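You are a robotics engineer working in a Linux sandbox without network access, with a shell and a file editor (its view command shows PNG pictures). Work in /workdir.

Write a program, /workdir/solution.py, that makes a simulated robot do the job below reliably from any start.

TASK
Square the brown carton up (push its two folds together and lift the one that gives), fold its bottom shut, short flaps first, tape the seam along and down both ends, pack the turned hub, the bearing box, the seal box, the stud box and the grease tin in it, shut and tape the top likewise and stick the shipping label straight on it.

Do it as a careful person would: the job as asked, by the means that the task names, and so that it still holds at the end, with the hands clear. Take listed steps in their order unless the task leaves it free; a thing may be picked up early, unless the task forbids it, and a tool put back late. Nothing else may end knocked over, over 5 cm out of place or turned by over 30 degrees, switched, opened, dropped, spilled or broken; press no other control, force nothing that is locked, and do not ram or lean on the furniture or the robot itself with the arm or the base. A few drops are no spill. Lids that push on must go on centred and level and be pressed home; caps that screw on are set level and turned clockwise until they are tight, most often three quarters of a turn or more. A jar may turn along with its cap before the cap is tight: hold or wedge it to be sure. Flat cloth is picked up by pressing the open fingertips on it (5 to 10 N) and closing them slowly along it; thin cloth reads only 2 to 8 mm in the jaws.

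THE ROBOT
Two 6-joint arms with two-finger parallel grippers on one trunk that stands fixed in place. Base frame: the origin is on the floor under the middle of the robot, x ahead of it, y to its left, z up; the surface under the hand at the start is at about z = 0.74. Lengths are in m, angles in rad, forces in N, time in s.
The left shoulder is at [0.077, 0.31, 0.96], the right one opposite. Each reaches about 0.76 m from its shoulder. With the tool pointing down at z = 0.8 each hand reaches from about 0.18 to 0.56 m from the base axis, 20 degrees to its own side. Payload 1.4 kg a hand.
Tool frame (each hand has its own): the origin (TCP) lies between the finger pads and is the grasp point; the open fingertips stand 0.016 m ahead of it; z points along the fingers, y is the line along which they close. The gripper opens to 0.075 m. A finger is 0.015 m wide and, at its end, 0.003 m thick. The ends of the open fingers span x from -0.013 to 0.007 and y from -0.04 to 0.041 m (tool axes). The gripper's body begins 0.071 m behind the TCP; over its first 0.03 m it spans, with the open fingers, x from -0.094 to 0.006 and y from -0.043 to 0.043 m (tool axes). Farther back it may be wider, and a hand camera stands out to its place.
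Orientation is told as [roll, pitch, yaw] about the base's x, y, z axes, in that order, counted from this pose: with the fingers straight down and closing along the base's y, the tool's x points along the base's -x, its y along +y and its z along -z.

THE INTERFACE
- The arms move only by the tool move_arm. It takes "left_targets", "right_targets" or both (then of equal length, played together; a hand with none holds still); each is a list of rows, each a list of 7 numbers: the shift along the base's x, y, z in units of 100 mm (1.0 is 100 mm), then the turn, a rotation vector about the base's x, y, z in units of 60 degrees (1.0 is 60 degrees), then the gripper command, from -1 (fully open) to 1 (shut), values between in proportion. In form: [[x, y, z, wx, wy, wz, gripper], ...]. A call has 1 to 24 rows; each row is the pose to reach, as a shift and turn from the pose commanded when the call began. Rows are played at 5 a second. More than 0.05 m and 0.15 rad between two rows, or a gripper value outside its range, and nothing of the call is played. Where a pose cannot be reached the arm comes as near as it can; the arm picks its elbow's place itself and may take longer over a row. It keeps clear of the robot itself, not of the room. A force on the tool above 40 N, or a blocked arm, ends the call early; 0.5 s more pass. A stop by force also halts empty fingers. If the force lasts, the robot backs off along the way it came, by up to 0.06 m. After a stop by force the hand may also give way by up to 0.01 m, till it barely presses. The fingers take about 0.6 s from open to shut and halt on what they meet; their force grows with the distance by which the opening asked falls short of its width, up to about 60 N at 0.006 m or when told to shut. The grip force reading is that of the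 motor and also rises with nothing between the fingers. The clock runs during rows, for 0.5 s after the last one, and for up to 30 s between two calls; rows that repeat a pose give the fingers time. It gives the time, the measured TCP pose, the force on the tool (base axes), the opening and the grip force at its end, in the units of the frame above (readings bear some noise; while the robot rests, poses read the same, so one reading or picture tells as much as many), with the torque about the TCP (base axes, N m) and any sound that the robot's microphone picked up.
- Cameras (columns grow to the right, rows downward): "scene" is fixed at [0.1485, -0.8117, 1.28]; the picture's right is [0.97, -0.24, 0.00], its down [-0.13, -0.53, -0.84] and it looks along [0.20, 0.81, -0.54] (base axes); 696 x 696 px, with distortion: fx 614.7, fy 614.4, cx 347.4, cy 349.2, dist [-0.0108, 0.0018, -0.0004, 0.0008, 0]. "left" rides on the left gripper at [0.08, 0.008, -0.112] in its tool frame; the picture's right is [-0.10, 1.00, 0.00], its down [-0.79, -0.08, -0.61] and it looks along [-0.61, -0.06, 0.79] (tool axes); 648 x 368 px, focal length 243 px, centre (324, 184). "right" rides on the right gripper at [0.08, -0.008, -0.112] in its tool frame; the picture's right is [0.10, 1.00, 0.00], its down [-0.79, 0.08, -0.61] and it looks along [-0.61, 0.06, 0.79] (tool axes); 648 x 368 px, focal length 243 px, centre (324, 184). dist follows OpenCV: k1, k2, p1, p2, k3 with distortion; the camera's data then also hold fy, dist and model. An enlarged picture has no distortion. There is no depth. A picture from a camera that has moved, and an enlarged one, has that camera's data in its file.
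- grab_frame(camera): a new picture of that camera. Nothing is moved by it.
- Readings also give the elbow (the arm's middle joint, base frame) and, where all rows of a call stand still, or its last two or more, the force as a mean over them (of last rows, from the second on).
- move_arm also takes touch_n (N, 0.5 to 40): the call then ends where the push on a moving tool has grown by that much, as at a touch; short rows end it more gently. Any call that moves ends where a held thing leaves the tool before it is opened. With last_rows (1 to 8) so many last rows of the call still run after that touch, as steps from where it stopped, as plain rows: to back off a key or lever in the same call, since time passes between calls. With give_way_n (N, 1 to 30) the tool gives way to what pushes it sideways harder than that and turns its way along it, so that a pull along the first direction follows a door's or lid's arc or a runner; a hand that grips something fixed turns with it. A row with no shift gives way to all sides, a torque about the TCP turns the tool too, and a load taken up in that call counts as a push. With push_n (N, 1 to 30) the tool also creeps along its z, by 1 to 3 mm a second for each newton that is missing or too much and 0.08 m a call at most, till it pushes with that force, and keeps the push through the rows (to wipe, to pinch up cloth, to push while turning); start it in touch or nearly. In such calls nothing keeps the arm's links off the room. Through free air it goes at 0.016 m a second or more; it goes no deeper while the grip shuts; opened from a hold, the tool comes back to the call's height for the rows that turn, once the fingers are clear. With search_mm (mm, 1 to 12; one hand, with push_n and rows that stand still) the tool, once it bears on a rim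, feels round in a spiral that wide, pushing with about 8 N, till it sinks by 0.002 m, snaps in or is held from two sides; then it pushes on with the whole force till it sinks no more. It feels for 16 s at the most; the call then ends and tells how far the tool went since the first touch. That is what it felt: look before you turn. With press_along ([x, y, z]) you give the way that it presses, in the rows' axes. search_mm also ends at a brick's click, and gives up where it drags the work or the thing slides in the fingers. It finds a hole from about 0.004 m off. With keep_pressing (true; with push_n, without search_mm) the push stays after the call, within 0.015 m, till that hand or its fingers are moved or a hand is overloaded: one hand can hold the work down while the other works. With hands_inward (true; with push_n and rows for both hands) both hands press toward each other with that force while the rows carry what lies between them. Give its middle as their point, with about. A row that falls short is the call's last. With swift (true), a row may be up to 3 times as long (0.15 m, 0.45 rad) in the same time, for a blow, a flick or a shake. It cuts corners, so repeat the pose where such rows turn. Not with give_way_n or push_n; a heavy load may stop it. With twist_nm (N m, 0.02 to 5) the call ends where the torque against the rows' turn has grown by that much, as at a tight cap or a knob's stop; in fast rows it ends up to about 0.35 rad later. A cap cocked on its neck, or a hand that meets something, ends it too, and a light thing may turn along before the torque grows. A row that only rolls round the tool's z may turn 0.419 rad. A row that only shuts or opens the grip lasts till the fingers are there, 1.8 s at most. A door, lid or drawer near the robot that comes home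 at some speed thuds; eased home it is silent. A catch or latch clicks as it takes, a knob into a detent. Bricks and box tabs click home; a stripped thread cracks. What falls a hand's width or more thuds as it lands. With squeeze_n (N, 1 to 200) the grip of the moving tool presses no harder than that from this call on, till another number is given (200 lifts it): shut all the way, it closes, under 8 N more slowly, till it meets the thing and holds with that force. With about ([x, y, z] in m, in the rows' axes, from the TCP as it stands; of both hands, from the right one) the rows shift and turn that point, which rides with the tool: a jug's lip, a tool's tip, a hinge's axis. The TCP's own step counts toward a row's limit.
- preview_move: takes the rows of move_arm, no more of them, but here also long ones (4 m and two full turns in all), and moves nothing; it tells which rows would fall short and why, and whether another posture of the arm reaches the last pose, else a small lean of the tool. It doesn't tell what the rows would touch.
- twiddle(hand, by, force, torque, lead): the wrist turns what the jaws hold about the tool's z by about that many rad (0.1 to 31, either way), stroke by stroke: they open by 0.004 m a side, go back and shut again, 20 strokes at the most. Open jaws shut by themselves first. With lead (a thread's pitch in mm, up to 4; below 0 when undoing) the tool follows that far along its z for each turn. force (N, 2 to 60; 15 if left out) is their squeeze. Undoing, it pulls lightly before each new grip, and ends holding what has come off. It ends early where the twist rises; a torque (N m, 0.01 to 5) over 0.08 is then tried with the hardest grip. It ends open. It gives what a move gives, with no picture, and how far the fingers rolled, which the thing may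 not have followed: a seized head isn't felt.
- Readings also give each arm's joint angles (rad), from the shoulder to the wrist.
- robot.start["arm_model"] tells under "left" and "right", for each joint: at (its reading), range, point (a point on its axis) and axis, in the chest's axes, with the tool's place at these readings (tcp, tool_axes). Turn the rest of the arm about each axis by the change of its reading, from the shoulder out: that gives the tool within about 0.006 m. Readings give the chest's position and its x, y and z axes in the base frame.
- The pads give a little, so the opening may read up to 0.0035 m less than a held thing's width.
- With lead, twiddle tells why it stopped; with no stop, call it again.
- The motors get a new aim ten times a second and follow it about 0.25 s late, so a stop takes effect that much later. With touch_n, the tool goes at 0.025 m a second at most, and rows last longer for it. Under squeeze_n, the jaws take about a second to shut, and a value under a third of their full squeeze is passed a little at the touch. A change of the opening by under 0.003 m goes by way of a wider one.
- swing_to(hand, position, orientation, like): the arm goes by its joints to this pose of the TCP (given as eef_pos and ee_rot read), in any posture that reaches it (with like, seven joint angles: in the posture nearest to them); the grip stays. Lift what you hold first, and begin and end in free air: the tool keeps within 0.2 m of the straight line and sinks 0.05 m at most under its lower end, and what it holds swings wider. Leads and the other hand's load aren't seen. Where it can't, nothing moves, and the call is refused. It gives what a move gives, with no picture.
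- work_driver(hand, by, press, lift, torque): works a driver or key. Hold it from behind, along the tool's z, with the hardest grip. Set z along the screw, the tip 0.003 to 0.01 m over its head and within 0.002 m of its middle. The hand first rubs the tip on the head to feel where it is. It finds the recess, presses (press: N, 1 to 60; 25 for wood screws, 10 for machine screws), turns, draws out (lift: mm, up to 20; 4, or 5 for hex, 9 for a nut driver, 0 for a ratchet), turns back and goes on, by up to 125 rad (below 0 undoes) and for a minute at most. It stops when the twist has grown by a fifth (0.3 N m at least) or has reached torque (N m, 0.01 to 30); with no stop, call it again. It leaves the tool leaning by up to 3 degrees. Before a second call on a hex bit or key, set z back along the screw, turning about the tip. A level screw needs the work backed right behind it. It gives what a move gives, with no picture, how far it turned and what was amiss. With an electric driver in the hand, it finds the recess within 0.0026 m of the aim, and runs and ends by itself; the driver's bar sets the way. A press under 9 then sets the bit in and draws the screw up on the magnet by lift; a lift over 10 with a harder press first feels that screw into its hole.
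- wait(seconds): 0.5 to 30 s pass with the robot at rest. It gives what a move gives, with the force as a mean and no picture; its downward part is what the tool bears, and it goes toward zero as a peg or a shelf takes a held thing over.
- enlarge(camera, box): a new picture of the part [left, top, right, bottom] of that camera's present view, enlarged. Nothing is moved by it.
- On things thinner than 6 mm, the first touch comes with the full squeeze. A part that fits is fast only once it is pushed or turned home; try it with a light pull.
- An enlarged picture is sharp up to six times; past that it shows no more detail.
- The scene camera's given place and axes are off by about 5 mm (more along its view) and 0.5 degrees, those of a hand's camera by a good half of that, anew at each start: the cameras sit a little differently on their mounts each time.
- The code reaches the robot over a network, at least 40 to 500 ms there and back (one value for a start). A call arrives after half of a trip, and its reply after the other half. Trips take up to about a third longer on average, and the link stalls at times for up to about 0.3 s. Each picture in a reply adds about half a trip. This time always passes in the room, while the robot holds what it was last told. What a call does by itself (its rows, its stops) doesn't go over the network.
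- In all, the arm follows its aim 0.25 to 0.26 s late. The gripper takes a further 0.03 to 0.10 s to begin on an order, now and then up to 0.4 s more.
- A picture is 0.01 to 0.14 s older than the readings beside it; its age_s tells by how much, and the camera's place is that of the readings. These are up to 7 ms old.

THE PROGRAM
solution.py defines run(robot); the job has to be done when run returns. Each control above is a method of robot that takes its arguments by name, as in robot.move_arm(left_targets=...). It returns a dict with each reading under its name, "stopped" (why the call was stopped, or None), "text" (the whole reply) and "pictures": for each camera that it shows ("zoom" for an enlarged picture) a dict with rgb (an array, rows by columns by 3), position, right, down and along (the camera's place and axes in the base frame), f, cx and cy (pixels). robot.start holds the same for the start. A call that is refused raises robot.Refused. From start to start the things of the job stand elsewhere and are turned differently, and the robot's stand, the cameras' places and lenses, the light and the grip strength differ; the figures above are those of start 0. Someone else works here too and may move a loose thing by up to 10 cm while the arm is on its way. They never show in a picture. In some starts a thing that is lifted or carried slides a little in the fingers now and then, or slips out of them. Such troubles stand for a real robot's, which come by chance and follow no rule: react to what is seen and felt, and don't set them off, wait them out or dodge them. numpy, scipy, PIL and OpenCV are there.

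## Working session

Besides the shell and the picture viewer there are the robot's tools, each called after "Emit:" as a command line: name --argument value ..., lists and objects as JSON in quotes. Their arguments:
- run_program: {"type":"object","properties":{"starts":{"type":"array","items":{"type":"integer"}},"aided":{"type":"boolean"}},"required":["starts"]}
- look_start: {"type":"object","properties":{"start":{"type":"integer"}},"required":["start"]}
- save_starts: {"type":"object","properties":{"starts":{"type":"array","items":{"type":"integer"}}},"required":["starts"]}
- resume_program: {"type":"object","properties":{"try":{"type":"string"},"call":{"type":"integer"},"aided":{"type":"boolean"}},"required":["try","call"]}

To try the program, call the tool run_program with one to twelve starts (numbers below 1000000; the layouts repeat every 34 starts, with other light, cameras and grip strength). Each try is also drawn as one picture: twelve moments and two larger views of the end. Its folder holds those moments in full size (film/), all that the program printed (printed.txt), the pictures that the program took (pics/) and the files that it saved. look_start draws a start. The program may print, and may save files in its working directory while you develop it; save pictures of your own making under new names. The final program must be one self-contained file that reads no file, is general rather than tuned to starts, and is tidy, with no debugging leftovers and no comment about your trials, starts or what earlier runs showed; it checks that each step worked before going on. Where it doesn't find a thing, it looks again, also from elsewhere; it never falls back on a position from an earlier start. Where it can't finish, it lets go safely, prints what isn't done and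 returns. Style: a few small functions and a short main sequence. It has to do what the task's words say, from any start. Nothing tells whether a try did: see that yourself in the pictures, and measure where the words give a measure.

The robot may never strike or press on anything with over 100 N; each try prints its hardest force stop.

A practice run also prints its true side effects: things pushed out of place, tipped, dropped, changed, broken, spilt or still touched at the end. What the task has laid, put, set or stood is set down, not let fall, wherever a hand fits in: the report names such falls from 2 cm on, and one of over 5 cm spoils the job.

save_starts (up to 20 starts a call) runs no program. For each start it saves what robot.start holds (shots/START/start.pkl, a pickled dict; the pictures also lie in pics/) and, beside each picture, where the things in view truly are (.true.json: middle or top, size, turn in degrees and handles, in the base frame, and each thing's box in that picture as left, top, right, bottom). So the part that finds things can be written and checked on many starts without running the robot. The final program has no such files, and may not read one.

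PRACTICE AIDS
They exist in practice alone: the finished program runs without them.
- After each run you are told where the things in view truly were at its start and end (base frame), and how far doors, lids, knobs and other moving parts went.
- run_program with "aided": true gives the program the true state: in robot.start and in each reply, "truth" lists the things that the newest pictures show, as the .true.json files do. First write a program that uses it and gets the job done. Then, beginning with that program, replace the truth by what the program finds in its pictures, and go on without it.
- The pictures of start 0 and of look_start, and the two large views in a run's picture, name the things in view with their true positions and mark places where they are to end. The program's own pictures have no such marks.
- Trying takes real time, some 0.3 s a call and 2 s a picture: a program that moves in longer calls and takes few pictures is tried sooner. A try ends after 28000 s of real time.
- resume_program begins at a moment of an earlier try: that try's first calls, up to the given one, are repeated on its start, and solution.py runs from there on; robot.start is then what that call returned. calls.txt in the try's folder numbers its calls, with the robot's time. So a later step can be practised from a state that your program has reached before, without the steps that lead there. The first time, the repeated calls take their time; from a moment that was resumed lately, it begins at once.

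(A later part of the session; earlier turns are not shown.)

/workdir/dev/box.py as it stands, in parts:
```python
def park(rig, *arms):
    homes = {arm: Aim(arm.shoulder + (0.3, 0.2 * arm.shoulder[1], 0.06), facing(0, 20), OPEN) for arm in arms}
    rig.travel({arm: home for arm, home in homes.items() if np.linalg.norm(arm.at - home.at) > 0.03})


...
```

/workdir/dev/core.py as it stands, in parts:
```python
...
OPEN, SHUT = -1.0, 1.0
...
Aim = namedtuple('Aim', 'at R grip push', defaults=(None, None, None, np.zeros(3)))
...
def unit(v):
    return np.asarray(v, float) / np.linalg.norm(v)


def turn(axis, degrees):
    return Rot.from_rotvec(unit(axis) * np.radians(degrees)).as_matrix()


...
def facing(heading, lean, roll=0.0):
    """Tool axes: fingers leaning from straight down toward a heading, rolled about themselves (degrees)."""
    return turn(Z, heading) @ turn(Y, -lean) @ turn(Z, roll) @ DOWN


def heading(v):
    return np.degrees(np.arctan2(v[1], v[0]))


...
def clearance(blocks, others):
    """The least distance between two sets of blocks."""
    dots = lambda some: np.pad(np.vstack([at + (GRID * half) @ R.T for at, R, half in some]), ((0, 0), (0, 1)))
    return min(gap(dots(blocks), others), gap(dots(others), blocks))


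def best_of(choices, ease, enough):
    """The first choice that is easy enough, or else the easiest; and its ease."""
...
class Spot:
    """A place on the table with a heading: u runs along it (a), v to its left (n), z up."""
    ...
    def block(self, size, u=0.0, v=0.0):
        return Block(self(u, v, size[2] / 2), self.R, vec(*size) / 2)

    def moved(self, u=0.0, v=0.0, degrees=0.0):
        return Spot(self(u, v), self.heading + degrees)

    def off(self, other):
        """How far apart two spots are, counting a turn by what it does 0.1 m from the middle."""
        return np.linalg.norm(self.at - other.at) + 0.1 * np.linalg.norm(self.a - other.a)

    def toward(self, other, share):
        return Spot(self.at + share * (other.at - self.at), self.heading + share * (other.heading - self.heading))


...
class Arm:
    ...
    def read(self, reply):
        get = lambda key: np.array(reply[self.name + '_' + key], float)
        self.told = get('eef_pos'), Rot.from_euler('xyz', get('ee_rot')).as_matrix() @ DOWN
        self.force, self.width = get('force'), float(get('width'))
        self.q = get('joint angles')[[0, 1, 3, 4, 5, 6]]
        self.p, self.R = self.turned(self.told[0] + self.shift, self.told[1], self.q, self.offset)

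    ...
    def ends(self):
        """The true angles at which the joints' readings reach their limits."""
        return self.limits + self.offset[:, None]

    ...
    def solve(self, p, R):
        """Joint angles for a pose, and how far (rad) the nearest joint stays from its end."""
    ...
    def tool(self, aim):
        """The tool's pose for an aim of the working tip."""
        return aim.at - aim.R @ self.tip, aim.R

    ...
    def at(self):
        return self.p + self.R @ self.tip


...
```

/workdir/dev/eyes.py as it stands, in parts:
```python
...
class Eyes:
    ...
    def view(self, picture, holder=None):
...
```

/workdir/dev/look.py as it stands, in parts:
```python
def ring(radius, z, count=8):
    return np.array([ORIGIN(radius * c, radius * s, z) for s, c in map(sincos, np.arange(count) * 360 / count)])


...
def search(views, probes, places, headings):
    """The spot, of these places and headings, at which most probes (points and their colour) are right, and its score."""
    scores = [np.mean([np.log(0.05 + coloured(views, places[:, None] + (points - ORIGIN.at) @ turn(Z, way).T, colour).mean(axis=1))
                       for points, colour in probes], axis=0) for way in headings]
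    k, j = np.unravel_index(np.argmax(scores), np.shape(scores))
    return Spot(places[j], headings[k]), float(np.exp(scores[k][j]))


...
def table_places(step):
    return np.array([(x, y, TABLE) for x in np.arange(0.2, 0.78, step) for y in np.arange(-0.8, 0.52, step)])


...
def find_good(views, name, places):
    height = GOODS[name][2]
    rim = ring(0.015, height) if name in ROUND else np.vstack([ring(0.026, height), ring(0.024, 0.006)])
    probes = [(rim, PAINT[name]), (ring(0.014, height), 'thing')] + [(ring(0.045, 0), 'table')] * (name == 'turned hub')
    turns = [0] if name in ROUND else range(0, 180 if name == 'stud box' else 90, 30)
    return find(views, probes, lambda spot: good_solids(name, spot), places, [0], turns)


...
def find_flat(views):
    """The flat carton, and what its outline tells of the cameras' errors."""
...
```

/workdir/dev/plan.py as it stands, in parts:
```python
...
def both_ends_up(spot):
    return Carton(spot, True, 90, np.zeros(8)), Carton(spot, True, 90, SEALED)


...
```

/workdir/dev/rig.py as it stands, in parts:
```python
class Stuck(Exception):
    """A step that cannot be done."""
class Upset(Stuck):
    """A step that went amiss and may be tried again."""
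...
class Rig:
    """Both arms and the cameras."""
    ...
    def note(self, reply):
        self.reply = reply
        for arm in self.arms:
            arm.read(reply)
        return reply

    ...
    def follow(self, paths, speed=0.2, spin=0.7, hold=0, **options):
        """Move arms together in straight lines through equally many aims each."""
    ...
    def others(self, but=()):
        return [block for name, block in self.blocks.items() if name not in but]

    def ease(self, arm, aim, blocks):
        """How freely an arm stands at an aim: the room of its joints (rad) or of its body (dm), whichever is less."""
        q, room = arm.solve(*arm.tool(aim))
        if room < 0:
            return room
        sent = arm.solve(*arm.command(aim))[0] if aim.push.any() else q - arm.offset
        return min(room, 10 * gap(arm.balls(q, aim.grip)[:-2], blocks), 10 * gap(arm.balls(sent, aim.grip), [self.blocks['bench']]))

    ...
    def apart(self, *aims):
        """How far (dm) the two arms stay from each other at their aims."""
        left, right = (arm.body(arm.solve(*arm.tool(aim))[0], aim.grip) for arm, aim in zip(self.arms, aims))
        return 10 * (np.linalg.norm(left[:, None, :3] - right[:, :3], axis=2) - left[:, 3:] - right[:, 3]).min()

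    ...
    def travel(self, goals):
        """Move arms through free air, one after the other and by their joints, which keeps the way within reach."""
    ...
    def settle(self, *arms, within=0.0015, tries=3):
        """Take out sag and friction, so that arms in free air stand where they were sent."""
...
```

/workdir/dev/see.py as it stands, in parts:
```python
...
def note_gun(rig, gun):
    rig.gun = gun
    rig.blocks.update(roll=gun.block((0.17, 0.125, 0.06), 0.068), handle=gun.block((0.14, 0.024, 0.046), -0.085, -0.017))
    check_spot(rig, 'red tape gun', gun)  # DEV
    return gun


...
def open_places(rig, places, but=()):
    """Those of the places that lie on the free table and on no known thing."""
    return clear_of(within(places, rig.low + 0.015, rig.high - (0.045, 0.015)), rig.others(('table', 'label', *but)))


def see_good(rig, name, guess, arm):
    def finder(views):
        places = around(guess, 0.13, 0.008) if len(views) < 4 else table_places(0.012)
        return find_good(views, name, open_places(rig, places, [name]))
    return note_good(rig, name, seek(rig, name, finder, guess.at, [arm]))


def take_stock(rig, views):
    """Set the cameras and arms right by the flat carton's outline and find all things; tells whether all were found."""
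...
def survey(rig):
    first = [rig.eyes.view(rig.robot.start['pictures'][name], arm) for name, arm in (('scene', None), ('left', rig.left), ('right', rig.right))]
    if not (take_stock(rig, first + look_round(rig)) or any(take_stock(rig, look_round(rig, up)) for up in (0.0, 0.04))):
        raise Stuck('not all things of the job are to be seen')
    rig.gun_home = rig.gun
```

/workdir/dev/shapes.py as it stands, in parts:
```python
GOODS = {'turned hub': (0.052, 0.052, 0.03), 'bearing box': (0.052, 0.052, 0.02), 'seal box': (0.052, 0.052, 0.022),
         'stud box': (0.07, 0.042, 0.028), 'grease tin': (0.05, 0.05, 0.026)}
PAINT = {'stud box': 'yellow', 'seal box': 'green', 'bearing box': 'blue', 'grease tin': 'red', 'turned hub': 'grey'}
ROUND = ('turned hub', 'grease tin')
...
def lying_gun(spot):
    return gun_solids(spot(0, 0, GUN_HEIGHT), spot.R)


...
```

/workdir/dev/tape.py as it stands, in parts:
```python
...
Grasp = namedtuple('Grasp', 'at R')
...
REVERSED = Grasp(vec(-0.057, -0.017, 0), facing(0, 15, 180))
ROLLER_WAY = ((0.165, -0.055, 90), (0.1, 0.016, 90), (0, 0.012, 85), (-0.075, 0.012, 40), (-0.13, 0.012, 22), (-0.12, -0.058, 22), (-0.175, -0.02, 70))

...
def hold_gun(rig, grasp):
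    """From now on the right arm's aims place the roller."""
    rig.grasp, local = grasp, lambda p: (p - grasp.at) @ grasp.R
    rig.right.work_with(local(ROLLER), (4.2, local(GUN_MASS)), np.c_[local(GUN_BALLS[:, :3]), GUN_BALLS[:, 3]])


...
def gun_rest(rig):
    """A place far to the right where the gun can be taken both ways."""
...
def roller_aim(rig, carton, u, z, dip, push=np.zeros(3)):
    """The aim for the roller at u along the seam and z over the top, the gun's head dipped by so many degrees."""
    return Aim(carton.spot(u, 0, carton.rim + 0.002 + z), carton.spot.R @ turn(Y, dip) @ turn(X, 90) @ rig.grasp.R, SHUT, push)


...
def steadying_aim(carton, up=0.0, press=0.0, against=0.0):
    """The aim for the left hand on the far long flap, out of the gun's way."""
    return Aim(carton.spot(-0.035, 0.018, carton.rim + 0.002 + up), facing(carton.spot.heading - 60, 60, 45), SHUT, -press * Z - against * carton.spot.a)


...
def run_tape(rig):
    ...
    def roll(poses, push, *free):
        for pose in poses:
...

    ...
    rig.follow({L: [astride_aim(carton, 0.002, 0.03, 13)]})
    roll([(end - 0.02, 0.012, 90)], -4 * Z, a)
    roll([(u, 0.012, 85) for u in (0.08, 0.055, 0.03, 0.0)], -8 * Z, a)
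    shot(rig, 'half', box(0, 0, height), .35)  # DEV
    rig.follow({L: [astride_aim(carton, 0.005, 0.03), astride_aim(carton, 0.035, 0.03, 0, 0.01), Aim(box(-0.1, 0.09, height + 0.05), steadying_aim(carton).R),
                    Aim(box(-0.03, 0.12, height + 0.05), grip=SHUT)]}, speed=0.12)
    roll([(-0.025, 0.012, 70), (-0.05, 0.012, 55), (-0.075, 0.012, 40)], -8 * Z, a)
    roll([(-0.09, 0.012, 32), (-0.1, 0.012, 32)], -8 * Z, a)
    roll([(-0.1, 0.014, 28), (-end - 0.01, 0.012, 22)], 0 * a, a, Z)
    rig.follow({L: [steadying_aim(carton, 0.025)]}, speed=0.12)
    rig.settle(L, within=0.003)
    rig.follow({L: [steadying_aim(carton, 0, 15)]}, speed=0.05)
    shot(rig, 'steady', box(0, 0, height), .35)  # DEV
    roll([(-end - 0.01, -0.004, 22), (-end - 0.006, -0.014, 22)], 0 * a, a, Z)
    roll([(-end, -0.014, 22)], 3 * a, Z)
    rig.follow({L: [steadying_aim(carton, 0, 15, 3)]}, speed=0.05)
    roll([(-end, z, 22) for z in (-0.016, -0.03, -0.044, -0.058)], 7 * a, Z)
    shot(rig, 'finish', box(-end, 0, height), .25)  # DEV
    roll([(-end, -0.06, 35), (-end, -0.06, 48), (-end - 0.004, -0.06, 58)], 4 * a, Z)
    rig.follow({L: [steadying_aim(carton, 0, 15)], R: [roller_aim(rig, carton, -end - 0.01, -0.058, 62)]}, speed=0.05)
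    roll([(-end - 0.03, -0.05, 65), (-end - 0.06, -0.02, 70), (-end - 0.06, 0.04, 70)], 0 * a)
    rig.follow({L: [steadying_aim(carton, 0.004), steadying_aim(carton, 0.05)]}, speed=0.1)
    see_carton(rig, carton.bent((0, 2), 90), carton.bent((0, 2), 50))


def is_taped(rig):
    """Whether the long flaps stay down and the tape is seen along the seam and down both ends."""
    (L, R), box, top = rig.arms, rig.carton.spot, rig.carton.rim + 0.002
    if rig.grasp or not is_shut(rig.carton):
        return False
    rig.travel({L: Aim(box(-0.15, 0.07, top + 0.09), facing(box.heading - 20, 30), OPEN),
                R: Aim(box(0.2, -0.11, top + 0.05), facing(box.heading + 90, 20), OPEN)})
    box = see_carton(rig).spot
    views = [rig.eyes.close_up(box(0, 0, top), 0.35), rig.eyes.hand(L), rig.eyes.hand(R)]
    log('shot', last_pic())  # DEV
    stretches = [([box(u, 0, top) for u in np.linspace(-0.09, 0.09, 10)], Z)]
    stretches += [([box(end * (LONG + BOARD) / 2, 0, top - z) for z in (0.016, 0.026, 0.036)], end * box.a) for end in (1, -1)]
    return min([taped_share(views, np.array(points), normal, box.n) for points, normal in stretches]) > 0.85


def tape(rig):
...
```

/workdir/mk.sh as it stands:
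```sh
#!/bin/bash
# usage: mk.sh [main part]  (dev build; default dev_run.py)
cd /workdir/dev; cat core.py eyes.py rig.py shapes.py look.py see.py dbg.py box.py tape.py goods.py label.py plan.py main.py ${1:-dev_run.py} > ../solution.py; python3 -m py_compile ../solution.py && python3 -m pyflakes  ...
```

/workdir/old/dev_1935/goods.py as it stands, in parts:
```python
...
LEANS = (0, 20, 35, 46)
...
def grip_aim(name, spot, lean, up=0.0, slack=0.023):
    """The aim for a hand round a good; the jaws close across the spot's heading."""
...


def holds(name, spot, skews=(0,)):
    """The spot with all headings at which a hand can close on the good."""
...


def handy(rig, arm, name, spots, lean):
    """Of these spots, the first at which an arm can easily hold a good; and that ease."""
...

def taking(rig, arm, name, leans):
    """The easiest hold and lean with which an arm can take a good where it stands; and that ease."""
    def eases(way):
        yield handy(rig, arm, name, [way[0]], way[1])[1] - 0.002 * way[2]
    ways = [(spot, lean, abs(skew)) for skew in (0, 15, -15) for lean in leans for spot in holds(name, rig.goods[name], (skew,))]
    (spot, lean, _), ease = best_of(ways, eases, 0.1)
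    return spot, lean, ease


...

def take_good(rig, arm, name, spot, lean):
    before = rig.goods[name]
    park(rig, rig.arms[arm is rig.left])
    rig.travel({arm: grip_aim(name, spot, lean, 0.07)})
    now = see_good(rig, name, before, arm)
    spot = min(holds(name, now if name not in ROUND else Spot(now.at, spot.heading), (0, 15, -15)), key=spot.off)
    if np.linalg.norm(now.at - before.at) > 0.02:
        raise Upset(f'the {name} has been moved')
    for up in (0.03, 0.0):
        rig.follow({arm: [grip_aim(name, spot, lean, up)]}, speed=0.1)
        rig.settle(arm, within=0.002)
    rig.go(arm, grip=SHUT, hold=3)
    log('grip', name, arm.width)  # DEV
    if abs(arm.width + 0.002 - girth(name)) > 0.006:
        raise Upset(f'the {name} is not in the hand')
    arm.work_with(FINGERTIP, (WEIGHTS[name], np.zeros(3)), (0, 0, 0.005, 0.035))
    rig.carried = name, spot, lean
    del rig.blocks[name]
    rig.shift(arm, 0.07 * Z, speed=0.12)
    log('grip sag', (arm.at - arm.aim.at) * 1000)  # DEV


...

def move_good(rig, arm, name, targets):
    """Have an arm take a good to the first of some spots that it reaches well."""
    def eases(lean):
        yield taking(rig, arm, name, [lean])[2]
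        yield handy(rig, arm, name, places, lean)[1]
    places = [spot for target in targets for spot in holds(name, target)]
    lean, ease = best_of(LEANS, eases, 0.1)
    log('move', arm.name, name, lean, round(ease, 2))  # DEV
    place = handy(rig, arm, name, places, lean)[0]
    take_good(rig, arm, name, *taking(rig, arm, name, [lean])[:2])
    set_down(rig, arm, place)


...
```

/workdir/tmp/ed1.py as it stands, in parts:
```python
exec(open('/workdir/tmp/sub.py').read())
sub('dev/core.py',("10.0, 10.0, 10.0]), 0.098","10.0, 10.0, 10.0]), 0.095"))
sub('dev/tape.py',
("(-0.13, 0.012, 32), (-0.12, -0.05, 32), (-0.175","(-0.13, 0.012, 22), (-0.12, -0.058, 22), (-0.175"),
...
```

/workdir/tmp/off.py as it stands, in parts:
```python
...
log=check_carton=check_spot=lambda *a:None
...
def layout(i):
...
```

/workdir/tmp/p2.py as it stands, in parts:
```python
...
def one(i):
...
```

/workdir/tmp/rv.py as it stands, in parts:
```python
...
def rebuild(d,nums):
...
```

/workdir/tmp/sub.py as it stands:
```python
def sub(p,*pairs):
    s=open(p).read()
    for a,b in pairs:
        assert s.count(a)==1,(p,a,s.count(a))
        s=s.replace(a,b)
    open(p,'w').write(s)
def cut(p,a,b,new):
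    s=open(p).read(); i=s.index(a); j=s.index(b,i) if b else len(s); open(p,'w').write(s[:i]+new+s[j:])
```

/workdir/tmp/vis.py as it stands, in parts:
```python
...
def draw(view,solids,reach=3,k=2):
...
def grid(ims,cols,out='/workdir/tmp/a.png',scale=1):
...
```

View /workdir/tmp/m1.png

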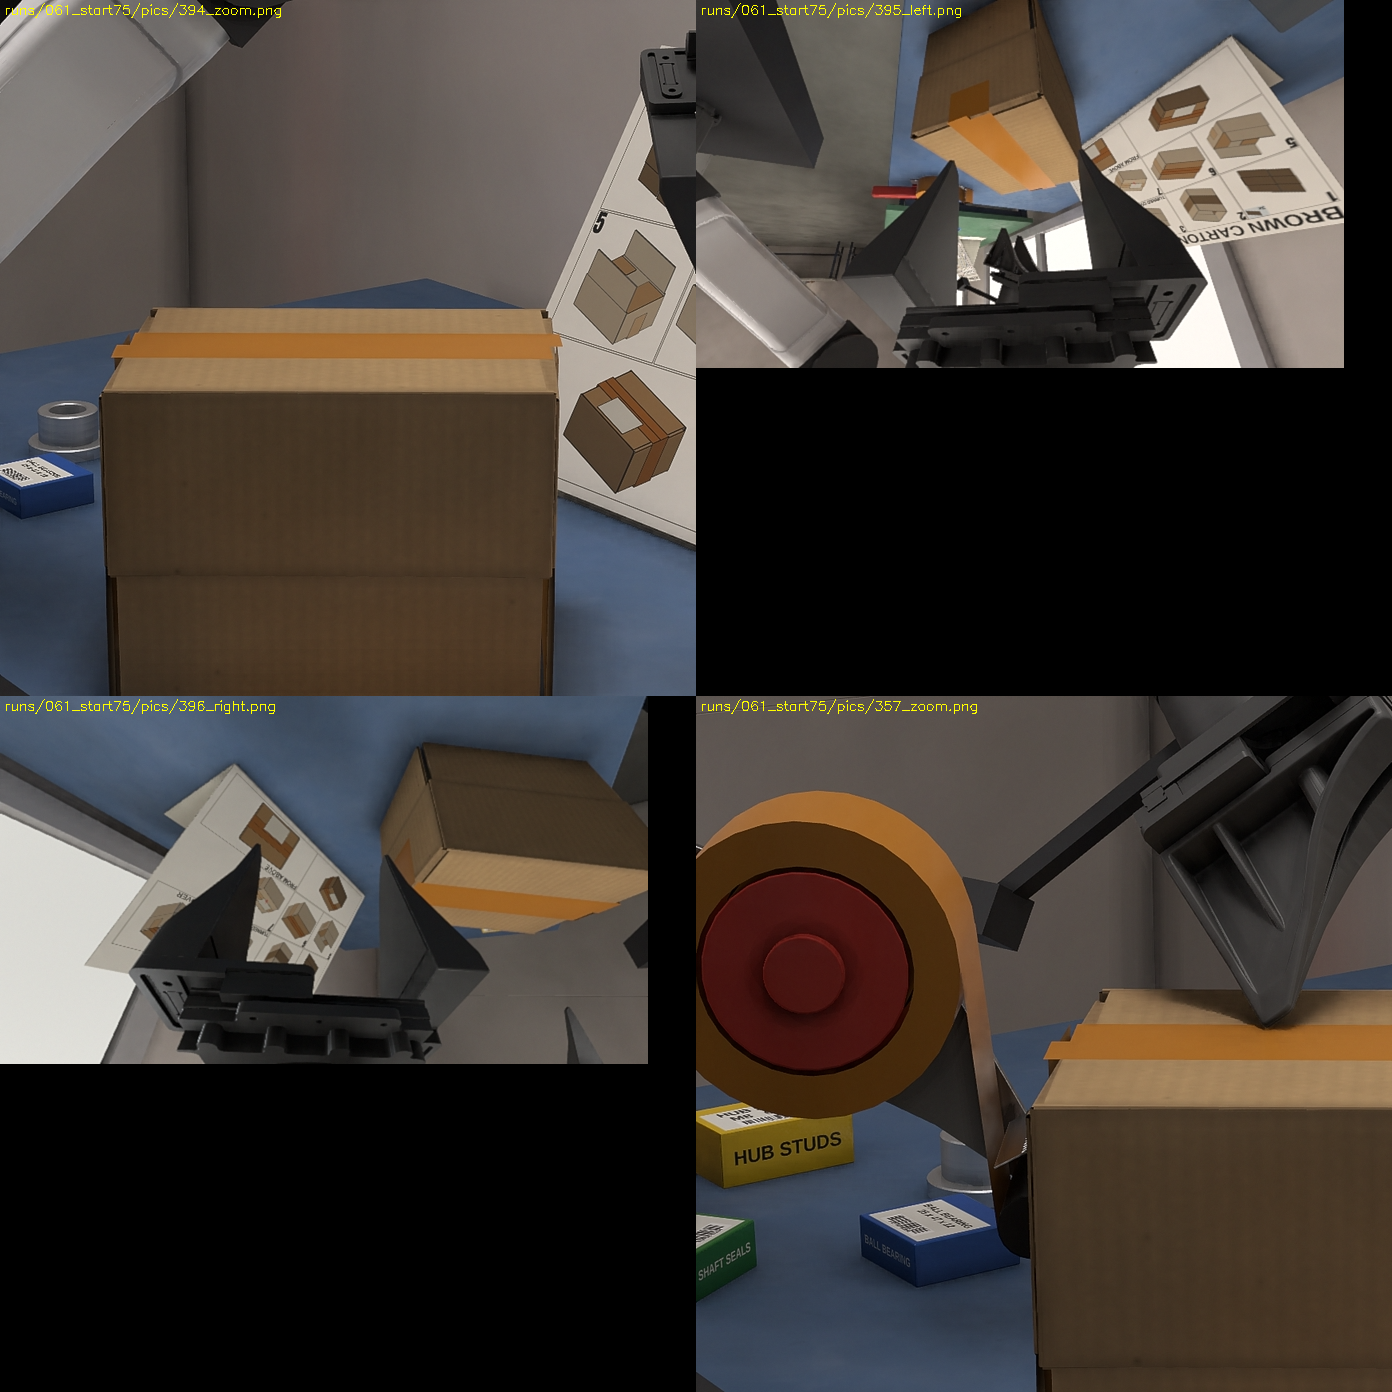

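```bash
cd /workdir && cat > tmp/t1.py <<'EOF'
exec(open('tmp/off.py').read())
rig=layout(3); note_gun(rig,gun_rest(rig)); L,R=rig.arms
for k in GOODS: rig.blocks.pop(k,None)
near=rig.others(['carton','roll','handle'])
for grasp in (REVERSED, Grasp(REVERSED.at,facing(0,5,180)), Grasp(REVERSED.at,facing(0,25,180))):
  hold_gun(rig,grasp); print(R.tip)
  for spot in (Spot((.40,-.2),-50),Spot((.42,-.18),-42),Spot((.45,-.2),-42),Spot((.49,-.14),-42),Spot((.45,-.2),-34)):
    for carton in both_ends_up(spot):
        o=[]
        for pose in ((.165,-.05,90),(-.13,.012,32),(-.13,.012,25),(-.12,-.045,30),(-.12,-.045,25),(-.12,-.045,20)):
            aim=roller_aim(rig,carton,*pose); q,room=R.solve(*R.tool(aim)); m=np.minimum(q-R.ends[:,0],R.ends[:,1]-q)
            o.append('%.2f(j%d %.2f ap%.2f)'%(rig.ease(R,aim,near),m.argmin(),room,rig.apart(steadying_aim(carton),aim)))
        print(spot.at[:2],spot.heading,round(carton.rim,2),*o)
EOF
python3 tmp/t1.py | sed 's/0\././g'
```

```text
[.192 .033 .051]
[ .4 -.2] -5.0 .17 .50(j4 .50 ap1.82) .45(j4 .45 ap.48) .39(j4 .39 ap.46) .46(j4 .46 ap.55) .41(j4 .41 ap.62) .37(j4 .37 ap.65)
[ .4 -.2] -5.0 .09 .31(j4 .50 ap1.82) .45(j4 .45 ap.53) .39(j4 .39 ap.56) .06(j2 .39 ap.55) -.05(j3 .30 ap.62) -.16(j3 .18 ap.65)
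[ .42 -.18] -42.0 .17 .47(j4 .47 ap1.82) .55(j2 .55 ap.53) .51(j4 .51 ap.56) .37(j2 .37 ap.55) .36(j2 .36 ap.62) .36(j2 .36 ap.65)
[ .42 -.18] -42.0 .09 .31(j4 .47 ap1.82) .36(j2 .36 ap.53) .36(j2 .36 ap.56) .06(j2 .27 ap.55) -.05(j3 .15 ap.62) -.16(j3 .01 ap.65)
[ .45 -.2 ] -42.0 .17 .45(j4 .45 ap1.82) .49(j2 .49 ap.53) .44(j2 .44 ap.56) .30(j2 .30 ap.55) .28(j2 .28 ap.62) .28(j2 .28 ap.65)
[ .45 -.2 ] -42.0 .09 .31(j4 .45 ap1.82) .29(j2 .29 ap.53) .28(j2 .28 ap.56) .16(j2 .19 ap.55) .04(j3 .04 ap.62) -.11(j3 -.11 ap.64)
[ .49 -.14] -42.0 .17 .58(j4 .58 ap1.82) .69(j2 .69 ap.44) .66(j2 .66 ap.38) .54(j2 .54 ap.43) .53(j2 .53 ap.43) .43(j3 .43 ap.47)
[ .49 -.14] -42.0 .09 .31(j4 .58 ap1.82) .53(j2 .53 ap.45) .49(j3 .49 ap.44) .31(j3 .31 ap.55) .18(j3 .19 ap.62) -.01(j3 .08 ap.64)
[ .45 -.2 ] -34.0 .17 .37(j4 .37 ap1.82) .36(j2 .36 ap.53) .28(j2 .28 ap.56) .13(j2 .13 ap.55) .10(j2 .10 ap.62) .07(j2 .07 ap.64)
[ .45 -.2 ] -34.0 .09 .31(j4 .37 ap1.82) .12(j2 .12 ap.53) .08(j2 .08 ap.56) -.02(j2 -.02 ap.55) -.17(j3 -.17 ap.62) -.39(j3 -.39 ap.64)
[.198 .033 .017]
[ .4 -.2] -5.0 .17 .42(j4 .42 ap1.82) .48(j2 .48 ap.48) .46(j2 .46 ap.46) .33(j2 .33 ap.55) .34(j2 .34 ap.62) .22(j3 .22 ap.65)
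[ .4 -.2] -5.0 .09 .31(j4 .42 ap1.82) .32(j2 .32 ap.53) .25(j3 .25 ap.56) -.02(j3 -.02 ap.55) -.12(j3 -.12 ap.62) -.20(j3 -.20 ap.64)
[ .42 -.18] -42.0 .17 .38(j4 .38 ap1.82) .39(j2 .39 ap.53) .36(j2 .36 ap.56) .22(j2 .22 ap.55) .22(j2 .22 ap.62) .16(j3 .16 ap.64)
[ .42 -.18] -42.0 .09 .31(j4 .38 ap1.82) .22(j2 .22 ap.53) .19(j3 .19 ap.56) -.13(j3 -.13 ap.55) -.24(j3 -.24 ap.62) -.34(j3 -.34 ap.64)
[ .45 -.2 ] -42.0 .17 .36(j4 .36 ap1.82) .34(j2 .34 ap.53) .30(j2 .30 ap.56) .16(j2 .16 ap.55) .15(j2 .15 ap.62) .13(j3 .13 ap.64)
[ .45 -.2 ] -42.0 .09 .31(j4 .36 ap1.82) .15(j2 .15 ap.53) .16(j2 .16 ap.56) -.20(j3 -.20 ap.55) -.33(j3 -.33 ap.62) -.44(j3 -.44 ap.64)
[ .49 -.14] -42.0 .17 .51(j4 .51 ap1.82) .55(j2 .55 ap.44) .52(j2 .52 ap.38) .42(j2 .42 ap.43) .33(j3 .33 ap.43) .22(j3 .22 ap.47)
[ .49 -.14] -42.0 .09 .31(j4 .51 ap1.82) .39(j3 .39 ap.45) .24(j3 .24 ap.44) .01(j3 .01 ap.55) -.08(j3 -.08 ap.62) -.16(j3 -.16 ap.64)
[ .45 -.2 ] -34.0 .17 .27(j4 .27 ap1.82) .23(j2 .23 ap.53) .15(j2 .15 ap.56) .01(j2 .01 ap.55) -.03(j2 -.03 ap.62) -.05(j2 -.05 ap.64)
[ .45 -.2 ] -34.0 .09 .27(j4 .27 ap1.82) -.02(j2 -.02 ap.53) -.05(j2 -.05 ap.56) -.47(j3 -.47 ap.55) -.69(j3 -.69 ap.62) -.83(j3 -.83 ap.64)
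[.18  .033 .084]
[ .4 -.2] -5.0 .17 .63(j4 .63 ap1.82) .35(j4 .35 ap.48) .27(j4 .27 ap.46) .34(j4 .34 ap.55) .29(j4 .29 ap.62) .24(j4 .24 ap.65)
[ .4 -.2] -5.0 .09 .31(j4 .63 ap1.82) .35(j4 .35 ap.53) .27(j4 .27 ap.56) .17(j4 .34 ap.55) .05(j4 .29 ap.62) -.09(j4 .24 ap.65)
[ .42 -.18] -42.0 .17 .60(j4 .60 ap1.82) .45(j4 .45 ap.53) .37(j4 .37 ap.56) .45(j4 .45 ap.55) .39(j4 .39 ap.62) .33(j4 .33 ap.65)
[ .42 -.18] -42.0 .09 .31(j4 .60 ap1.82) .45(j4 .45 ap.53) .37(j4 .37 ap.56) .17(j2 .42 ap.55) .05(j4 .39 ap.62) -.09(j4 .33 ap.65)
[ .45 -.2 ] -42.0 .17 .58(j4 .58 ap1.82) .56(j4 .56 ap.53) .46(j4 .46 ap.56) .47(j2 .47 ap.55) .44(j2 .44 ap.62) .43(j2 .43 ap.65)
[ .45 -.2 ] -42.0 .09 .31(j4 .58 ap1.82) .46(j2 .46 ap.53) .44(j2 .44 ap.56) .18(j2 .33 ap.55) .05(j2 .35 ap.62) -.09(j3 .29 ap.65)
[ .49 -.14] -42.0 .17 .49(j4 .49 ap1.82) .66(j4 .66 ap.44) .57(j4 .57 ap.38) .66(j4 .66 ap.43) .60(j4 .60 ap.43) .54(j4 .54 ap.47)
[ .49 -.14] -42.0 .09 .31(j4 .68 ap1.82) .66(j4 .66 ap.45) .57(j4 .57 ap.44) .36(j2 .60 ap.55) .19(j3 .52 ap.62) .01(j3 .38 ap.65)
[ .45 -.2 ] -34.0 .17 .20(j3 .20 ap1.82) .52(j2 .52 ap.53) .43(j2 .43 ap.56) .29(j2 .29 ap.55) .25(j2 .25 ap.62) .21(j2 .21 ap.65)
[ .45 -.2 ] -34.0 .09 .31(j4 .52 ap1.82) .27(j2 .27 ap.53) .23(j2 .23 ap.56) .12(j2 .12 ap.55) .05(j2 .13 ap.62) -.09(j3 .08 ap.65)
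```

```bash
cd /workdir && cat > tmp/ed2.py <<'EOF'
exec(open('/workdir/tmp/sub.py').read())
sub('dev/tape.py',
("(-0.13, 0.012, 22), (-0.12, -0.058, 22), (-0.175","(-0.13, 0.012, 25), (-0.12, -0.036, 25), (-0.175"),
("(-end - 0.01, 0.012, 22)]","(-end - 0.01, 0.012, 25)]"),
("roll([(-end - 0.01, -0.004, 22), (-end - 0.006, -0.014, 22)]","roll([(-end - 0.01, -0.004, 25), (-end - 0.006, -0.014, 25)]"),
("roll([(-end, -0.014, 22)]","roll([(-end, -0.014, 25)]"),
("roll([(-end, z, 22) for z in (-0.016, -0.03, -0.044, -0.058)], 7 * a, Z)","roll([(-end, z, 25) for z in (-0.016, -0.028, -0.038)] + [(-end, -0.048, 33)], 7 * a, Z)"),
("roll([(-end, -0.06, 35), (-end, -0.06, 48), (-end - 0.004, -0.06, 58)], 4 * a, Z)","roll([(-end, -0.056, 48), (-end - 0.004, -0.056, 58)], 4 * a, Z)"),
("-end - 0.01, -0.058, 62)","-end - 0.01, -0.056, 62)"),
("facing(box.heading - 20, 30), OPEN),","facing(box.heading - 20, 30), SHUT),"),
("R: Aim(box(0.2, -0.11, top + 0.05), facing(box.heading + 90, 20), OPEN)})","R: Aim(box(0.17, -0.065, top + 0.11), facing(box.heading + 115, 20), SHUT)})"))
sub('dev/goods.py',
("""def move_good(rig, arm, name, targets):
    \"\"\"Have an arm take a good to the first of some spots that it reaches well.\"\"\"
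""","""def slide_way(rig, name):
    \"\"\"With which arm, held how, and to where a good can best be slid; and how easy that is.\"\"\"
    spot, top, near = rig.goods[name], GOODS[name][2] * Z, rig.others([name])

    def eases(way):
        arm, faced, goal = way
        yield 10 * min(*(goal.at[:2] - rig.low), *(rig.high - goal.at[:2])) - 0.3
        yield 10 * clearance([spot.toward(goal, share).block(GOODS[name]) for share in (0.5, 1)], rig.others((name, 'table'))) + 0.03
        yield from (rig.ease(arm, Aim(at + top, faced, SHUT), near) for at in (spot.at, spot.at + 0.04 * Z, goal.at))
        if goal not in taken:
            taken[goal] = max(taking(rig, taker, name, LEANS, goal)[2] for taker in rig.arms)
        yield taken[goal]
    goals, taken = [Spot(spot.at + far * turn(Z, way) @ X, spot.heading) for far in (0.05, 0.08, 0.11) for way in range(90, 271, 30)], {}
    return best_of([(arm, facing(heading(spot.at - arm.shoulder) + off, *style), goal) for goal in goals for arm in rig.arms for off in (0, -25, 25)
                    for style in ((25, 0), (40, 0), (50, 0), (50, -90), (50, 90), (65, -90), (65, 90))], eases, 0.07)


def slide_good(rig, name):
    \"\"\"Slide a good that no hand can close on to a better place, under a fingertip.\"\"\"
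    (arm, faced, goal), ease = slide_way(rig, name)
    log('move slide', arm.name, name, goal.at, np.degrees(np.arccos(-faced[2, 2])).round(), round(ease, 2))  # DEV
    if ease < 0:
        raise Stuck(f'the {name} is out of reach')
    on = lambda spot, up, push=np.zeros(3): Aim(spot(0, 0, GOODS[name][2] + up), faced, SHUT, push)
    spot = approach_good(rig, arm, name, on(rig.goods[name], 0.04))
    rig.follow({arm: [on(spot, 0.012)]}, speed=0.1)
    rig.settle(arm)
    pull = 2 * unit(goal.at - spot.at) - 5 * Z
    rig.follow({arm: [on(spot, 0, -5 * Z), on(spot, 0, pull), on(goal, 0, pull), on(goal, 0, -5 * Z), on(goal, 0.003), on(goal, 0.06)]}, speed=0.05)
    see_good(rig, name, goal, arm)


def move_good(rig, arm, name, targets):
    \"\"\"Have an arm take a good to the first of some spots that it reaches well.\"\"\"
"""),
("""    place = handy(rig, arm, name, places, lean)[0]
""","""    if ease < 0.025:
        return slide_good(rig, name)
    place = handy(rig, arm, name, places, lean)[0]
"""),
("""def taking(rig, arm, name, leans):
    \"\"\"The easiest hold and lean with which an arm can take a good where it stands; and that ease.\"\"\"
""","""def taking(rig, arm, name, leans, place=None):
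    \"\"\"The easiest hold and lean with which an arm can take a good where it stands, or at a place; and that ease.\"\"\"
"""),
("holds(name, rig.goods[name], (skew,))]","holds(name, place or rig.goods[name], (skew,))]"),
("""def take_good(rig, arm, name, spot, lean):
    before = rig.goods[name]
    park(rig, rig.arms[arm is rig.left])
    rig.travel({arm: grip_aim(name, spot, lean, 0.07)})
    now = see_good(rig, name, before, arm)
    spot = min(holds(name, now if name not in ROUND else Spot(now.at, spot.heading), (0, 15, -15)), key=spot.off)
    if np.linalg.norm(now.at - before.at) > 0.02:
        raise Upset(f'the {name} has been moved')
""","""def approach_good(rig, arm, name, aim):
    \"\"\"Bring a hand over a good and make sure that it still stands where it stood.\"\"\"
    before = rig.goods[name]
    park(rig, rig.arms[arm is rig.left])
    rig.travel({arm: aim})
    if np.linalg.norm(see_good(rig, name, before, arm).at - before.at) > 0.02:
        raise Upset(f'the {name} has been moved')
    return rig.goods[name]


def take_good(rig, arm, name, spot, lean):
    now = approach_good(rig, arm, name, grip_aim(name, spot, lean, 0.07))
    spot = min(holds(name, now if name not in ROUND else Spot(now.at, spot.heading), (0, 15, -15)), key=spot.off)
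"""))
EOF
python3 tmp/ed2.py; cat > tmp/g3.py <<'EOF'
exec(open('tmp/off.py').read())
for i,k in ((2,'stud box'),(4,'stud box'),(10,'seal box'),(24,'stud box'),(28,'bearing box'),(28,'stud box')):
    rig=layout(i); note_gun(rig,gun_rest(rig)); t=time.time()
    (arm,f,g),e=slide_way(rig,k); s=rig.goods[k]
    print(i,k,s.at[:2],round(s.heading),'take',[round(taking(rig,a,k,LEANS)[2],2) for a in rig.arms],arm.name,'lean',np.degrees(np.arccos(-f[2,2])).round(),'by',(g.at-s.at)[:2],round(e,2),'%.0fs'%(time.time()-t), rig.high)
EOF
python3 tmp/g3.py
```

```text
2 stud box [0.546 0.028] 88 take [-0.1, -0.16] left lean 25.0 by [0.   0.05] 0.07 0s [0.79 0.35]
4 stud box [ 0.619 -0.265] -87 take [-1.36, -0.23] right lean 25.0 by [0.   0.11] 0.04 1s [0.69 0.35]
10 seal box [0.642 0.101] 90 take [0.02, -0.51] left lean 40.0 by [-0.043  0.025] 0.07 0s [0.65 0.35]
24 stud box [0.5   0.004] 82 take [0.01, -0.1] left lean 25.0 by [0.   0.05] 0.07 0s [0.74 0.35]
28 bearing box [ 0.668 -0.048] 24 take [-0.47, 0.03] right lean 40.0 by [ 0.   -0.05] 0.07 0s [0.74 0.35]
28 stud box [0.533 0.028] -86 take [-0.03, -0.07] left lean 25.0 by [-0.043  0.025] 0.07 0s [0.74 0.35]
```

```bash
cd /workdir && cat > tmp/h1.py <<'EOF'
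exec(open('/workdir/tmp/rv.py').read())
import multiprocessing as mp
wrap=lambda d,p:(d+p/2)%p-p/2
check_carton=check_spot=lambda *a:None
def load(d):
    if os.path.exists(d+'/survey.pkl'):
        out,st,T=pickle.load(open(d+'/survey.pkl','rb'))
        class Rb: start=st
        rig=Rig(Rb); views=[]
        for name,pic,reply in out:
            rig.note(reply); views.append(rig.eyes.view(pic,{'left':rig.left,'right':rig.right}.get(name)))
        return rig,views,T
    rig,views,c,T=rebuild(d,range(1,10)); return rig,views,T
def one(d):
    global log
    L=[]; log=lambda *a:L.append(a)
    rig,views,T=load(d); ok=take_stock(rig,views); o=[d[5:],str(len(views)),str(ok)]
    flat,f=find_flat(views); views=[v.moved(v.basis@f.errors) for v in views]
    pl=open_places(rig,table_places(.012),['turned hub']); t=T['turned hub']['centre'] if 'turned hub' in T else rig.goods['turned hub'].at
    far=pl[np.linalg.norm((pl-t)[:,:2],axis=1)>.05]; near=pl[np.linalg.norm((pl-t)[:,:2],axis=1)<.015]
    base=[(ring(.015,.03),'grey'),(ring(.014,.03),'thing')]
    for pr in (base+[(ring(.045,0),'table')],base+[(ring(.042,.015),'table')],base+[(ring(.042,.015)[k:k+2],'table') for k in (0,2,4,6)],base+[(ring(.04,.03)[k:k+2],'table') for k in (0,2,4,6)]+base):
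        o.append('%.2f/%.2f'%(search(views,pr,near,[0])[1],search(views,pr,far,[0])[1]))
    return ' '.join(o)
with mp.Pool(2) as p:
    for r in p.imap(one,sorted(glob.glob('runs/047_*')+glob.glob('runs/060_*'))): print(r,flush=True)
EOF
head -5 tmp/vis.py | cut -c1-200; python3 tmp/h1.py 2>&1 | tail -20
```

```text
import sys,pickle,os,json,time,glob
for f in ('core','eyes','rig','shapes','look'): exec(open('/workdir/dev/%s.py'%f).read())
np.set_printoptions(precision=3,suppress=True,linewidth=200)
def draw(view,solids,reach=3,k=2):
    im=cv2.resize(view.rgb[:,:,::-1],None,fx=k,fy=k,interpolation=cv2.INTER_CUBIC)
"""
Traceback (most recent call last):
  File "/workdir/tmp/h1.py", line 17, in one
    rig,views,T=load(d); ok=take_stock(rig,views); o=[d[5:],str(len(views)),str(ok)]
                            ^^^^^^^^^^
NameError: name 'take_stock' is not defined
"""

The above exception was the direct cause of the following exception:

Traceback (most recent call last):
  File "/workdir/tmp/h1.py", line 26, in <module>
    for r in p.imap(one,sorted(glob.glob('runs/047_*')+glob.glob('runs/060_*'))): print(r,flush=True)
             ~~~~~~^^^^^^^^^^^^^^^^^^^^^^^^^^^^^^^^^^^^^^^^^^^^^^^^^^^^^^^^^^^^^
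NameError: name 'take_stock' is not defined
```

```bash
cd /workdir && sed -i "s/'shapes','look')/'shapes','look','see')/" tmp/vis.py && python3 tmp/h1.py 2>&1 | tail -20
```

```text
"""
Traceback (most recent call last):
  File "/workdir/tmp/h1.py", line 19, in one
    pl=open_places(rig,table_places(.012),['turned hub']); t=T['turned hub']['centre'] if 'turned hub' in T else rig.goods['turned hub'].at
  File "<string>", line 101, in open_places
AttributeError: 'Rig' object has no attribute 'low'
"""

The above exception was the direct cause of the following exception:

Traceback (most recent call last):
  File "/workdir/tmp/h1.py", line 26, in <module>
    for r in p.imap(one,sorted(glob.glob('runs/047_*')+glob.glob('runs/060_*'))): print(r,flush=True)
             ~~~~~~^^^^^^^^^^^^^^^^^^^^^^^^^^^^^^^^^^^^^^^^^^^^^^^^^^^^^^^^^^^^^
AttributeError: 'Rig' object has no attribute 'low'
```

```bash
cd /workdir && ls runs/060_start70/pics | grep png | head -24 | tr '\n' ' '; head -30 runs/060_start70/trace.txt | grep -v '^[LR] t' | cut -c1-100; sed -i "s/o=\[d\[5:\],str(len(views)),str(ok)\]/o=[d[5:],str(len(views)),str(ok)]\n    if not hasattr(rig,'low'): return ' '.join(o)+str(L)/" tmp/h1.py; python3 tmp/h1.py 2>&1 | tail -20 | cut -c1-250
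```

```text
000_left.png 000_right.png 000_scene.png 004_left.png 005_right.png 009_left.png 010_right.png 014_left.png 015_right.png 019_left.png 020_right.png 021_scene.png 025_left.png 026_right.png 030_left.png 031_right.png 035_left.png 036_right.png 040_left.png 041_right.png 042_scene.png 046_zoom.png 047_right.png 052_left.png flat q 0.96
find [ 0.597 -0.56  33.248] score 0.76 q 0.71
find [ 0.635  0.013 -2.004] score 0.72 q 0.84
## 021 0.512,-0.292,-77 w2 [0 0 0 0] err 5,2,0 
# red tape 0.597,-0.560,33 
# shipping 0.635,0.013,-92 err 8,1,-1
table [ 0.366 -0.91 ] [0.814 0.4  ]
find [ 0.548  0.027 88.909] score 0.77 q 0.77
# stud box 0.548,0.027,89 err 2,-1,1
find [ 0.524  0.149 15.296] score 0.84 q 0.96
# seal box 0.524,0.149,15 err 3,0,0
find [ 0.469 -0.033 53.08 ] score 0.64 q 0.87
# bearing  0.469,-0.033,53 err 3,-1,-1
find [ 0.433  0.195 -6.972] score 1.01 q 0.91
# grease t 0.433,0.195,-7 err 2,0,0
find [ 0.807 -0.112 -8.082] score 0.90 q 0.35
find [ 0.815 -0.187 -6.955] score 0.90 q 0.19
find [ 0.813 -0.214 -6.96 ] score 0.90 q 0.14
find [ 0.816 -0.248 -6.962] score 0.90 q 0.16
047_start34 12 True 0.93/0.72 0.93/0.63 0.91/0.66 0.82/0.52
047_start35 12 True 0.88/0.74 0.86/0.67 0.87/0.69 0.84/0.55
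047_start36 12 True 0.86/0.90 0.90/0.82 0.85/0.82 0.87/0.64
047_start38 12 True 0.95/0.71 0.96/0.65 0.93/0.71 0.92/0.58
047_start40 12 True 0.95/0.69 0.97/0.64 0.94/0.68 0.92/0.54
047_start44 12 True 0.92/0.68 0.91/0.64 0.85/0.71 0.83/0.59
047_start47 12 True 0.95/0.61 0.98/0.60 0.99/0.63 0.93/0.61
047_start50 12 True 0.96/0.73 0.97/0.65 0.94/0.70 0.91/0.55
047_start53 12 True 0.80/0.75 0.92/0.68 0.86/0.70 0.85/0.55
047_start56 12 True 0.90/0.69 0.88/0.65 0.89/0.69 0.88/0.60
047_start62 12 True 0.83/0.78 0.86/0.71 0.77/0.74 0.84/0.59
047_start65 12 True 0.89/0.83 0.89/0.76 0.87/0.72 0.88/0.57
060_start68 3 False[('flat q 0.96',), ('find', array([ 0.464, -0.525,  1.74 ]), 'score 0.80 q 0.81'), ('find', array([ 0.532,  0.116, 37.614]), 'score 0.62 q 0.15'), ('find', array([  0.637,  -0.37 , -36.394]), 'score 0.57 q 0.12'), ('find', array([ 
060_start70 3 True 0.76/0.75 0.78/0.69 0.83/0.69 0.80/0.63
060_start72 4 False 0.54/0.84 0.54/0.88 0.55/0.88 0.55/0.82
060_start75 3 True 0.82/0.51 0.85/0.48 0.87/0.52 0.86/0.42
060_start85 3 False 0.83/0.77 0.87/0.78 0.88/0.79 0.83/0.77
060_start93 3 True 0.75/0.45 0.78/0.44 0.79/0.54 0.76/0.43
```

```bash
cd /workdir && sed -i "s/range(1,10)/range(0,22)/; s/glob.glob('runs\/047_\*')+//" tmp/h1.py && python3 - <<'EOF'
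exec(open('/workdir/tmp/sub.py').read())
sub('dev/look.py',("""    probes = [(rim, PAINT[name]), (ring(0.014, height), 'thing')] + [(ring(0.045, 0), 'table')] * (name == 'turned hub')
""","""    probes = [(rim, PAINT[name]), (ring(0.014, height), 'thing')]
    if PAINT[name] == 'grey':
        probes = 2 * probes + [(pair, 'table') for pair in ring(0.04, height).reshape(4, 2, 3)]
"""))
EOF
python3 tmp/h1.py 2>&1 | tail -20 | cut -c1-150; python3 tmp/p2.py $(seq 1 20) 0 | cut -c1-100 | awk '{print $1,$7,$8,$9,$10,$11,$12,$13,$14}' | tr '\n' ';'; ./mk.sh
```

```text
060_start68 12 True 0.87/0.75 0.86/0.67 0.78/0.64 0.75/0.57
060_start70 12 True 0.82/0.86 0.85/0.79 0.83/0.70 0.81/0.61
060_start72 12 False 0.48/0.86 0.49/0.89 0.52/0.81 0.51/0.84
060_start75 12 True 0.84/0.82 0.85/0.71 0.77/0.68 0.81/0.60
060_start85 12 True 0.82/0.76 0.81/0.71 0.68/0.63 0.69/0.60
060_start93 12 True 0.86/0.82 0.86/0.77 0.78/0.67 0.84/0.59
1 e.06 | .46,-.18,-42 e.06 | 3s  ;2 e.06 | .49,-.14,-42 e-.01 | lab .49,-.14,-42 e.04;3 e.06 | .46,-.18,-42 e.06 | 2s  ;4 e.06 | .44,-.22,-42 e.06 | 3s  ;5 e.06 | .46,-.18,-42 e.06 | 4s  ;6 e.06 | .46,-.18,-42 e.06 | 3s  ;7 e.06 | .46,-.18,-42 e.06 | 2s  ;8 e.06 | .46,-.18,-42 e.06 | 3s  ;9 e.06 | .46,-.18,-42 e.06 | 5s  ;10 e.06 | .46,-.18,-42 e.06 | 2s  ;11 e.06 | .46,-.18,-42 e.06 | 2s  ;12 e.06 | .46,-.18,-42 e.06 | 2s  ;13 e.06 | .46,-.18,-42 e.06 | 2s  ;14 e.06 | .46,-.18,-42 e.06 | 2s  ;15 e.06 | .46,-.18,-42 e.06 | 1s  ;16 e.06 | .46,-.18,-42 e.06 | 2s  ;17 e.06 | .46,-.18,-42 e.06 | 1s  ;18 e.06 | .46,-.18,-42 e.06 | 2s  ;19 e.06 | .46,-.18,-42 e.06 | 4s  ;20 e.06 | .46,-.18,-42 e.06 | 3s  ;0 e.06 | .40,-.18,-50 e.04 | 3s  ;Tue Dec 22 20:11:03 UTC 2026
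```

```bash
cd /workdir && head -40 runs/060_start72/trace.txt | grep -v '^[LR] t' | cut -c1-100 | head -22; ls runs/060_start72/pics | grep png | head -16 | tr '\n' ' '; python3 - <<'EOF'
exec(open('/workdir/tmp/rv.py').read())
check_carton=check_spot=lambda *a:None
rig,views,c,T=rebuild('runs/060_start72',range(0,22)); print(take_stock(rig,views), T['turned hub']['centre'])
EOF
```

```text
flat q 0.92
find [ 0.478 -0.67  12.962] score 0.90 q 0.76
find [ 0.55  -0.053  0.21 ] score 0.61 q 0.75
## 020 0.485,-0.347,-86 w2 [0 0 0 0] err 6,6,0 
# red tape 0.478,-0.670,13 
# shipping 0.550,-0.053,-90 err 9,-1,0
table [ 0.274 -0.95 ] [0.714 0.3  ]
find [ 0.626 -0.268 91.598] score 0.70 q 0.44
# stud box 0.626,-0.268,92 err 7,-3,-1
find [ 0.348  0.051 -7.463] score 0.75 q 0.95
# seal box 0.348,0.051,-7 err 5,-2,1
find [ 0.431 -0.064 41.763] score 0.65 q 0.74
# bearing  0.431,-0.064,42 err 5,-1,-0
find [ 0.556  0.07  -6.598] score 0.96 q 0.65
# grease t 0.556,0.070,-7 err 6,-1,0
find [ 0.467  0.016 -8.109] score 0.93 q 0.84
# turned h 0.467,0.016,-8 err 5,-1,-0
===== room t=32.20 cpu 7 19:10:48
gun rest [ 0.374 -0.7    0.74 ] 20.0 0.12
find [ 0.486 -0.668 13.053] score 0.59 q 0.34
find [ 0.498 -0.668 11.394] score 0.48 q 0.30
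find [ 0.479 -0.672 12.391] score 0.41 q 0.33
000_left.png 000_right.png 000_scene.png 003_left.png 004_right.png 008_left.png 009_right.png 013_left.png 014_right.png 018_left.png 019_right.png 020_scene.png 024_zoom.png 025_right.png 029_left.png 030_right.png flat q 0.83
find [ 0.479 -0.67  12.995] score 0.72 q 0.63
find [ 0.551 -0.052  0.32 ] score 0.57 q 0.66
table [ 0.274 -0.95 ] [0.714 0.3  ]
find [ 0.626 -0.267 93.69 ] score 0.65 q 0.35
find [ 0.627 -0.268 92.061] score 0.60 q 0.36
find [ 0.626 -0.267 93.098] score 0.51 q 0.34
find [ 0.627 -0.267 93.751] score 0.49 q 0.35
False [0.348, 0.099, 0.755]
```

```bash
cd /workdir && grep -h -B1 "^# red tape" runs/06*/trace.txt | grep -E "^find" | awk '{print $(NF-2) "/" $NF}' | tr '\n' ' '; python3 - <<'EOF'
exec(open('/workdir/tmp/rv.py').read())
rig,views,c,T=rebuild('runs/060_start72',(24,25)); g=Spot((.478,-.67),13)
grid([draw(v,lying_gun(g),3,1) for v in views],2)
EOF
tail -8 tmp/vis.py | cut -c1-220
```

```text
0.45/0.41 0.46/0.56 0.92/0.81 0.90/0.82 0.55/0.56 0.48/0.57 0.53/0.57 0.46/0.55 0.88/0.78 0.46/0.43 0.84/0.78 0.80/0.79 0.88/0.80 0.92/0.70 0.74/0.51 0.87/0.79 0.53/0.54 0.46/0.49 0.49/0.54 0.45/0.50 0.51/0.53 0.43/0.52 0.51/0.52 0.45/0.48 0.79/0.55 0.61/0.46 0.93/0.85 0.90/0.82 0.60/0.53 0.48/0.50 0.54/0.52 0.48/0.51 0.58/0.50 0.43/0.52 0.55/0.51 0.44/0.50 0.54/0.55 0.44/0.49 0.53/0.54 0.45/0.49 0.53/0.52 0.43/0.52 0.52/0.53 0.40/0.51 def grid(ims,cols,out='/workdir/tmp/a.png',scale=1):
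    ims=[cv2.resize(i,None,fx=scale,fy=scale,interpolation=cv2.INTER_AREA) for i in ims]
    h=max(i.shape[0] for i in ims); w=max(i.shape[1] for i in ims)
    big=np.zeros((h*-(-len(ims)//cols),w*cols,3),np.uint8)
    for n,i in enumerate(ims): big[n//cols*h:n//cols*h+i.shape[0],n%cols*w:n%cols*w+i.shape[1]]=i
    cv2.imwrite(out,big)
def loadpic(png):
    d=json.load(open(png[:-4]+'.json')); d['rgb']=cv2.imread(png)[:,:,::-1].copy(); return d
```

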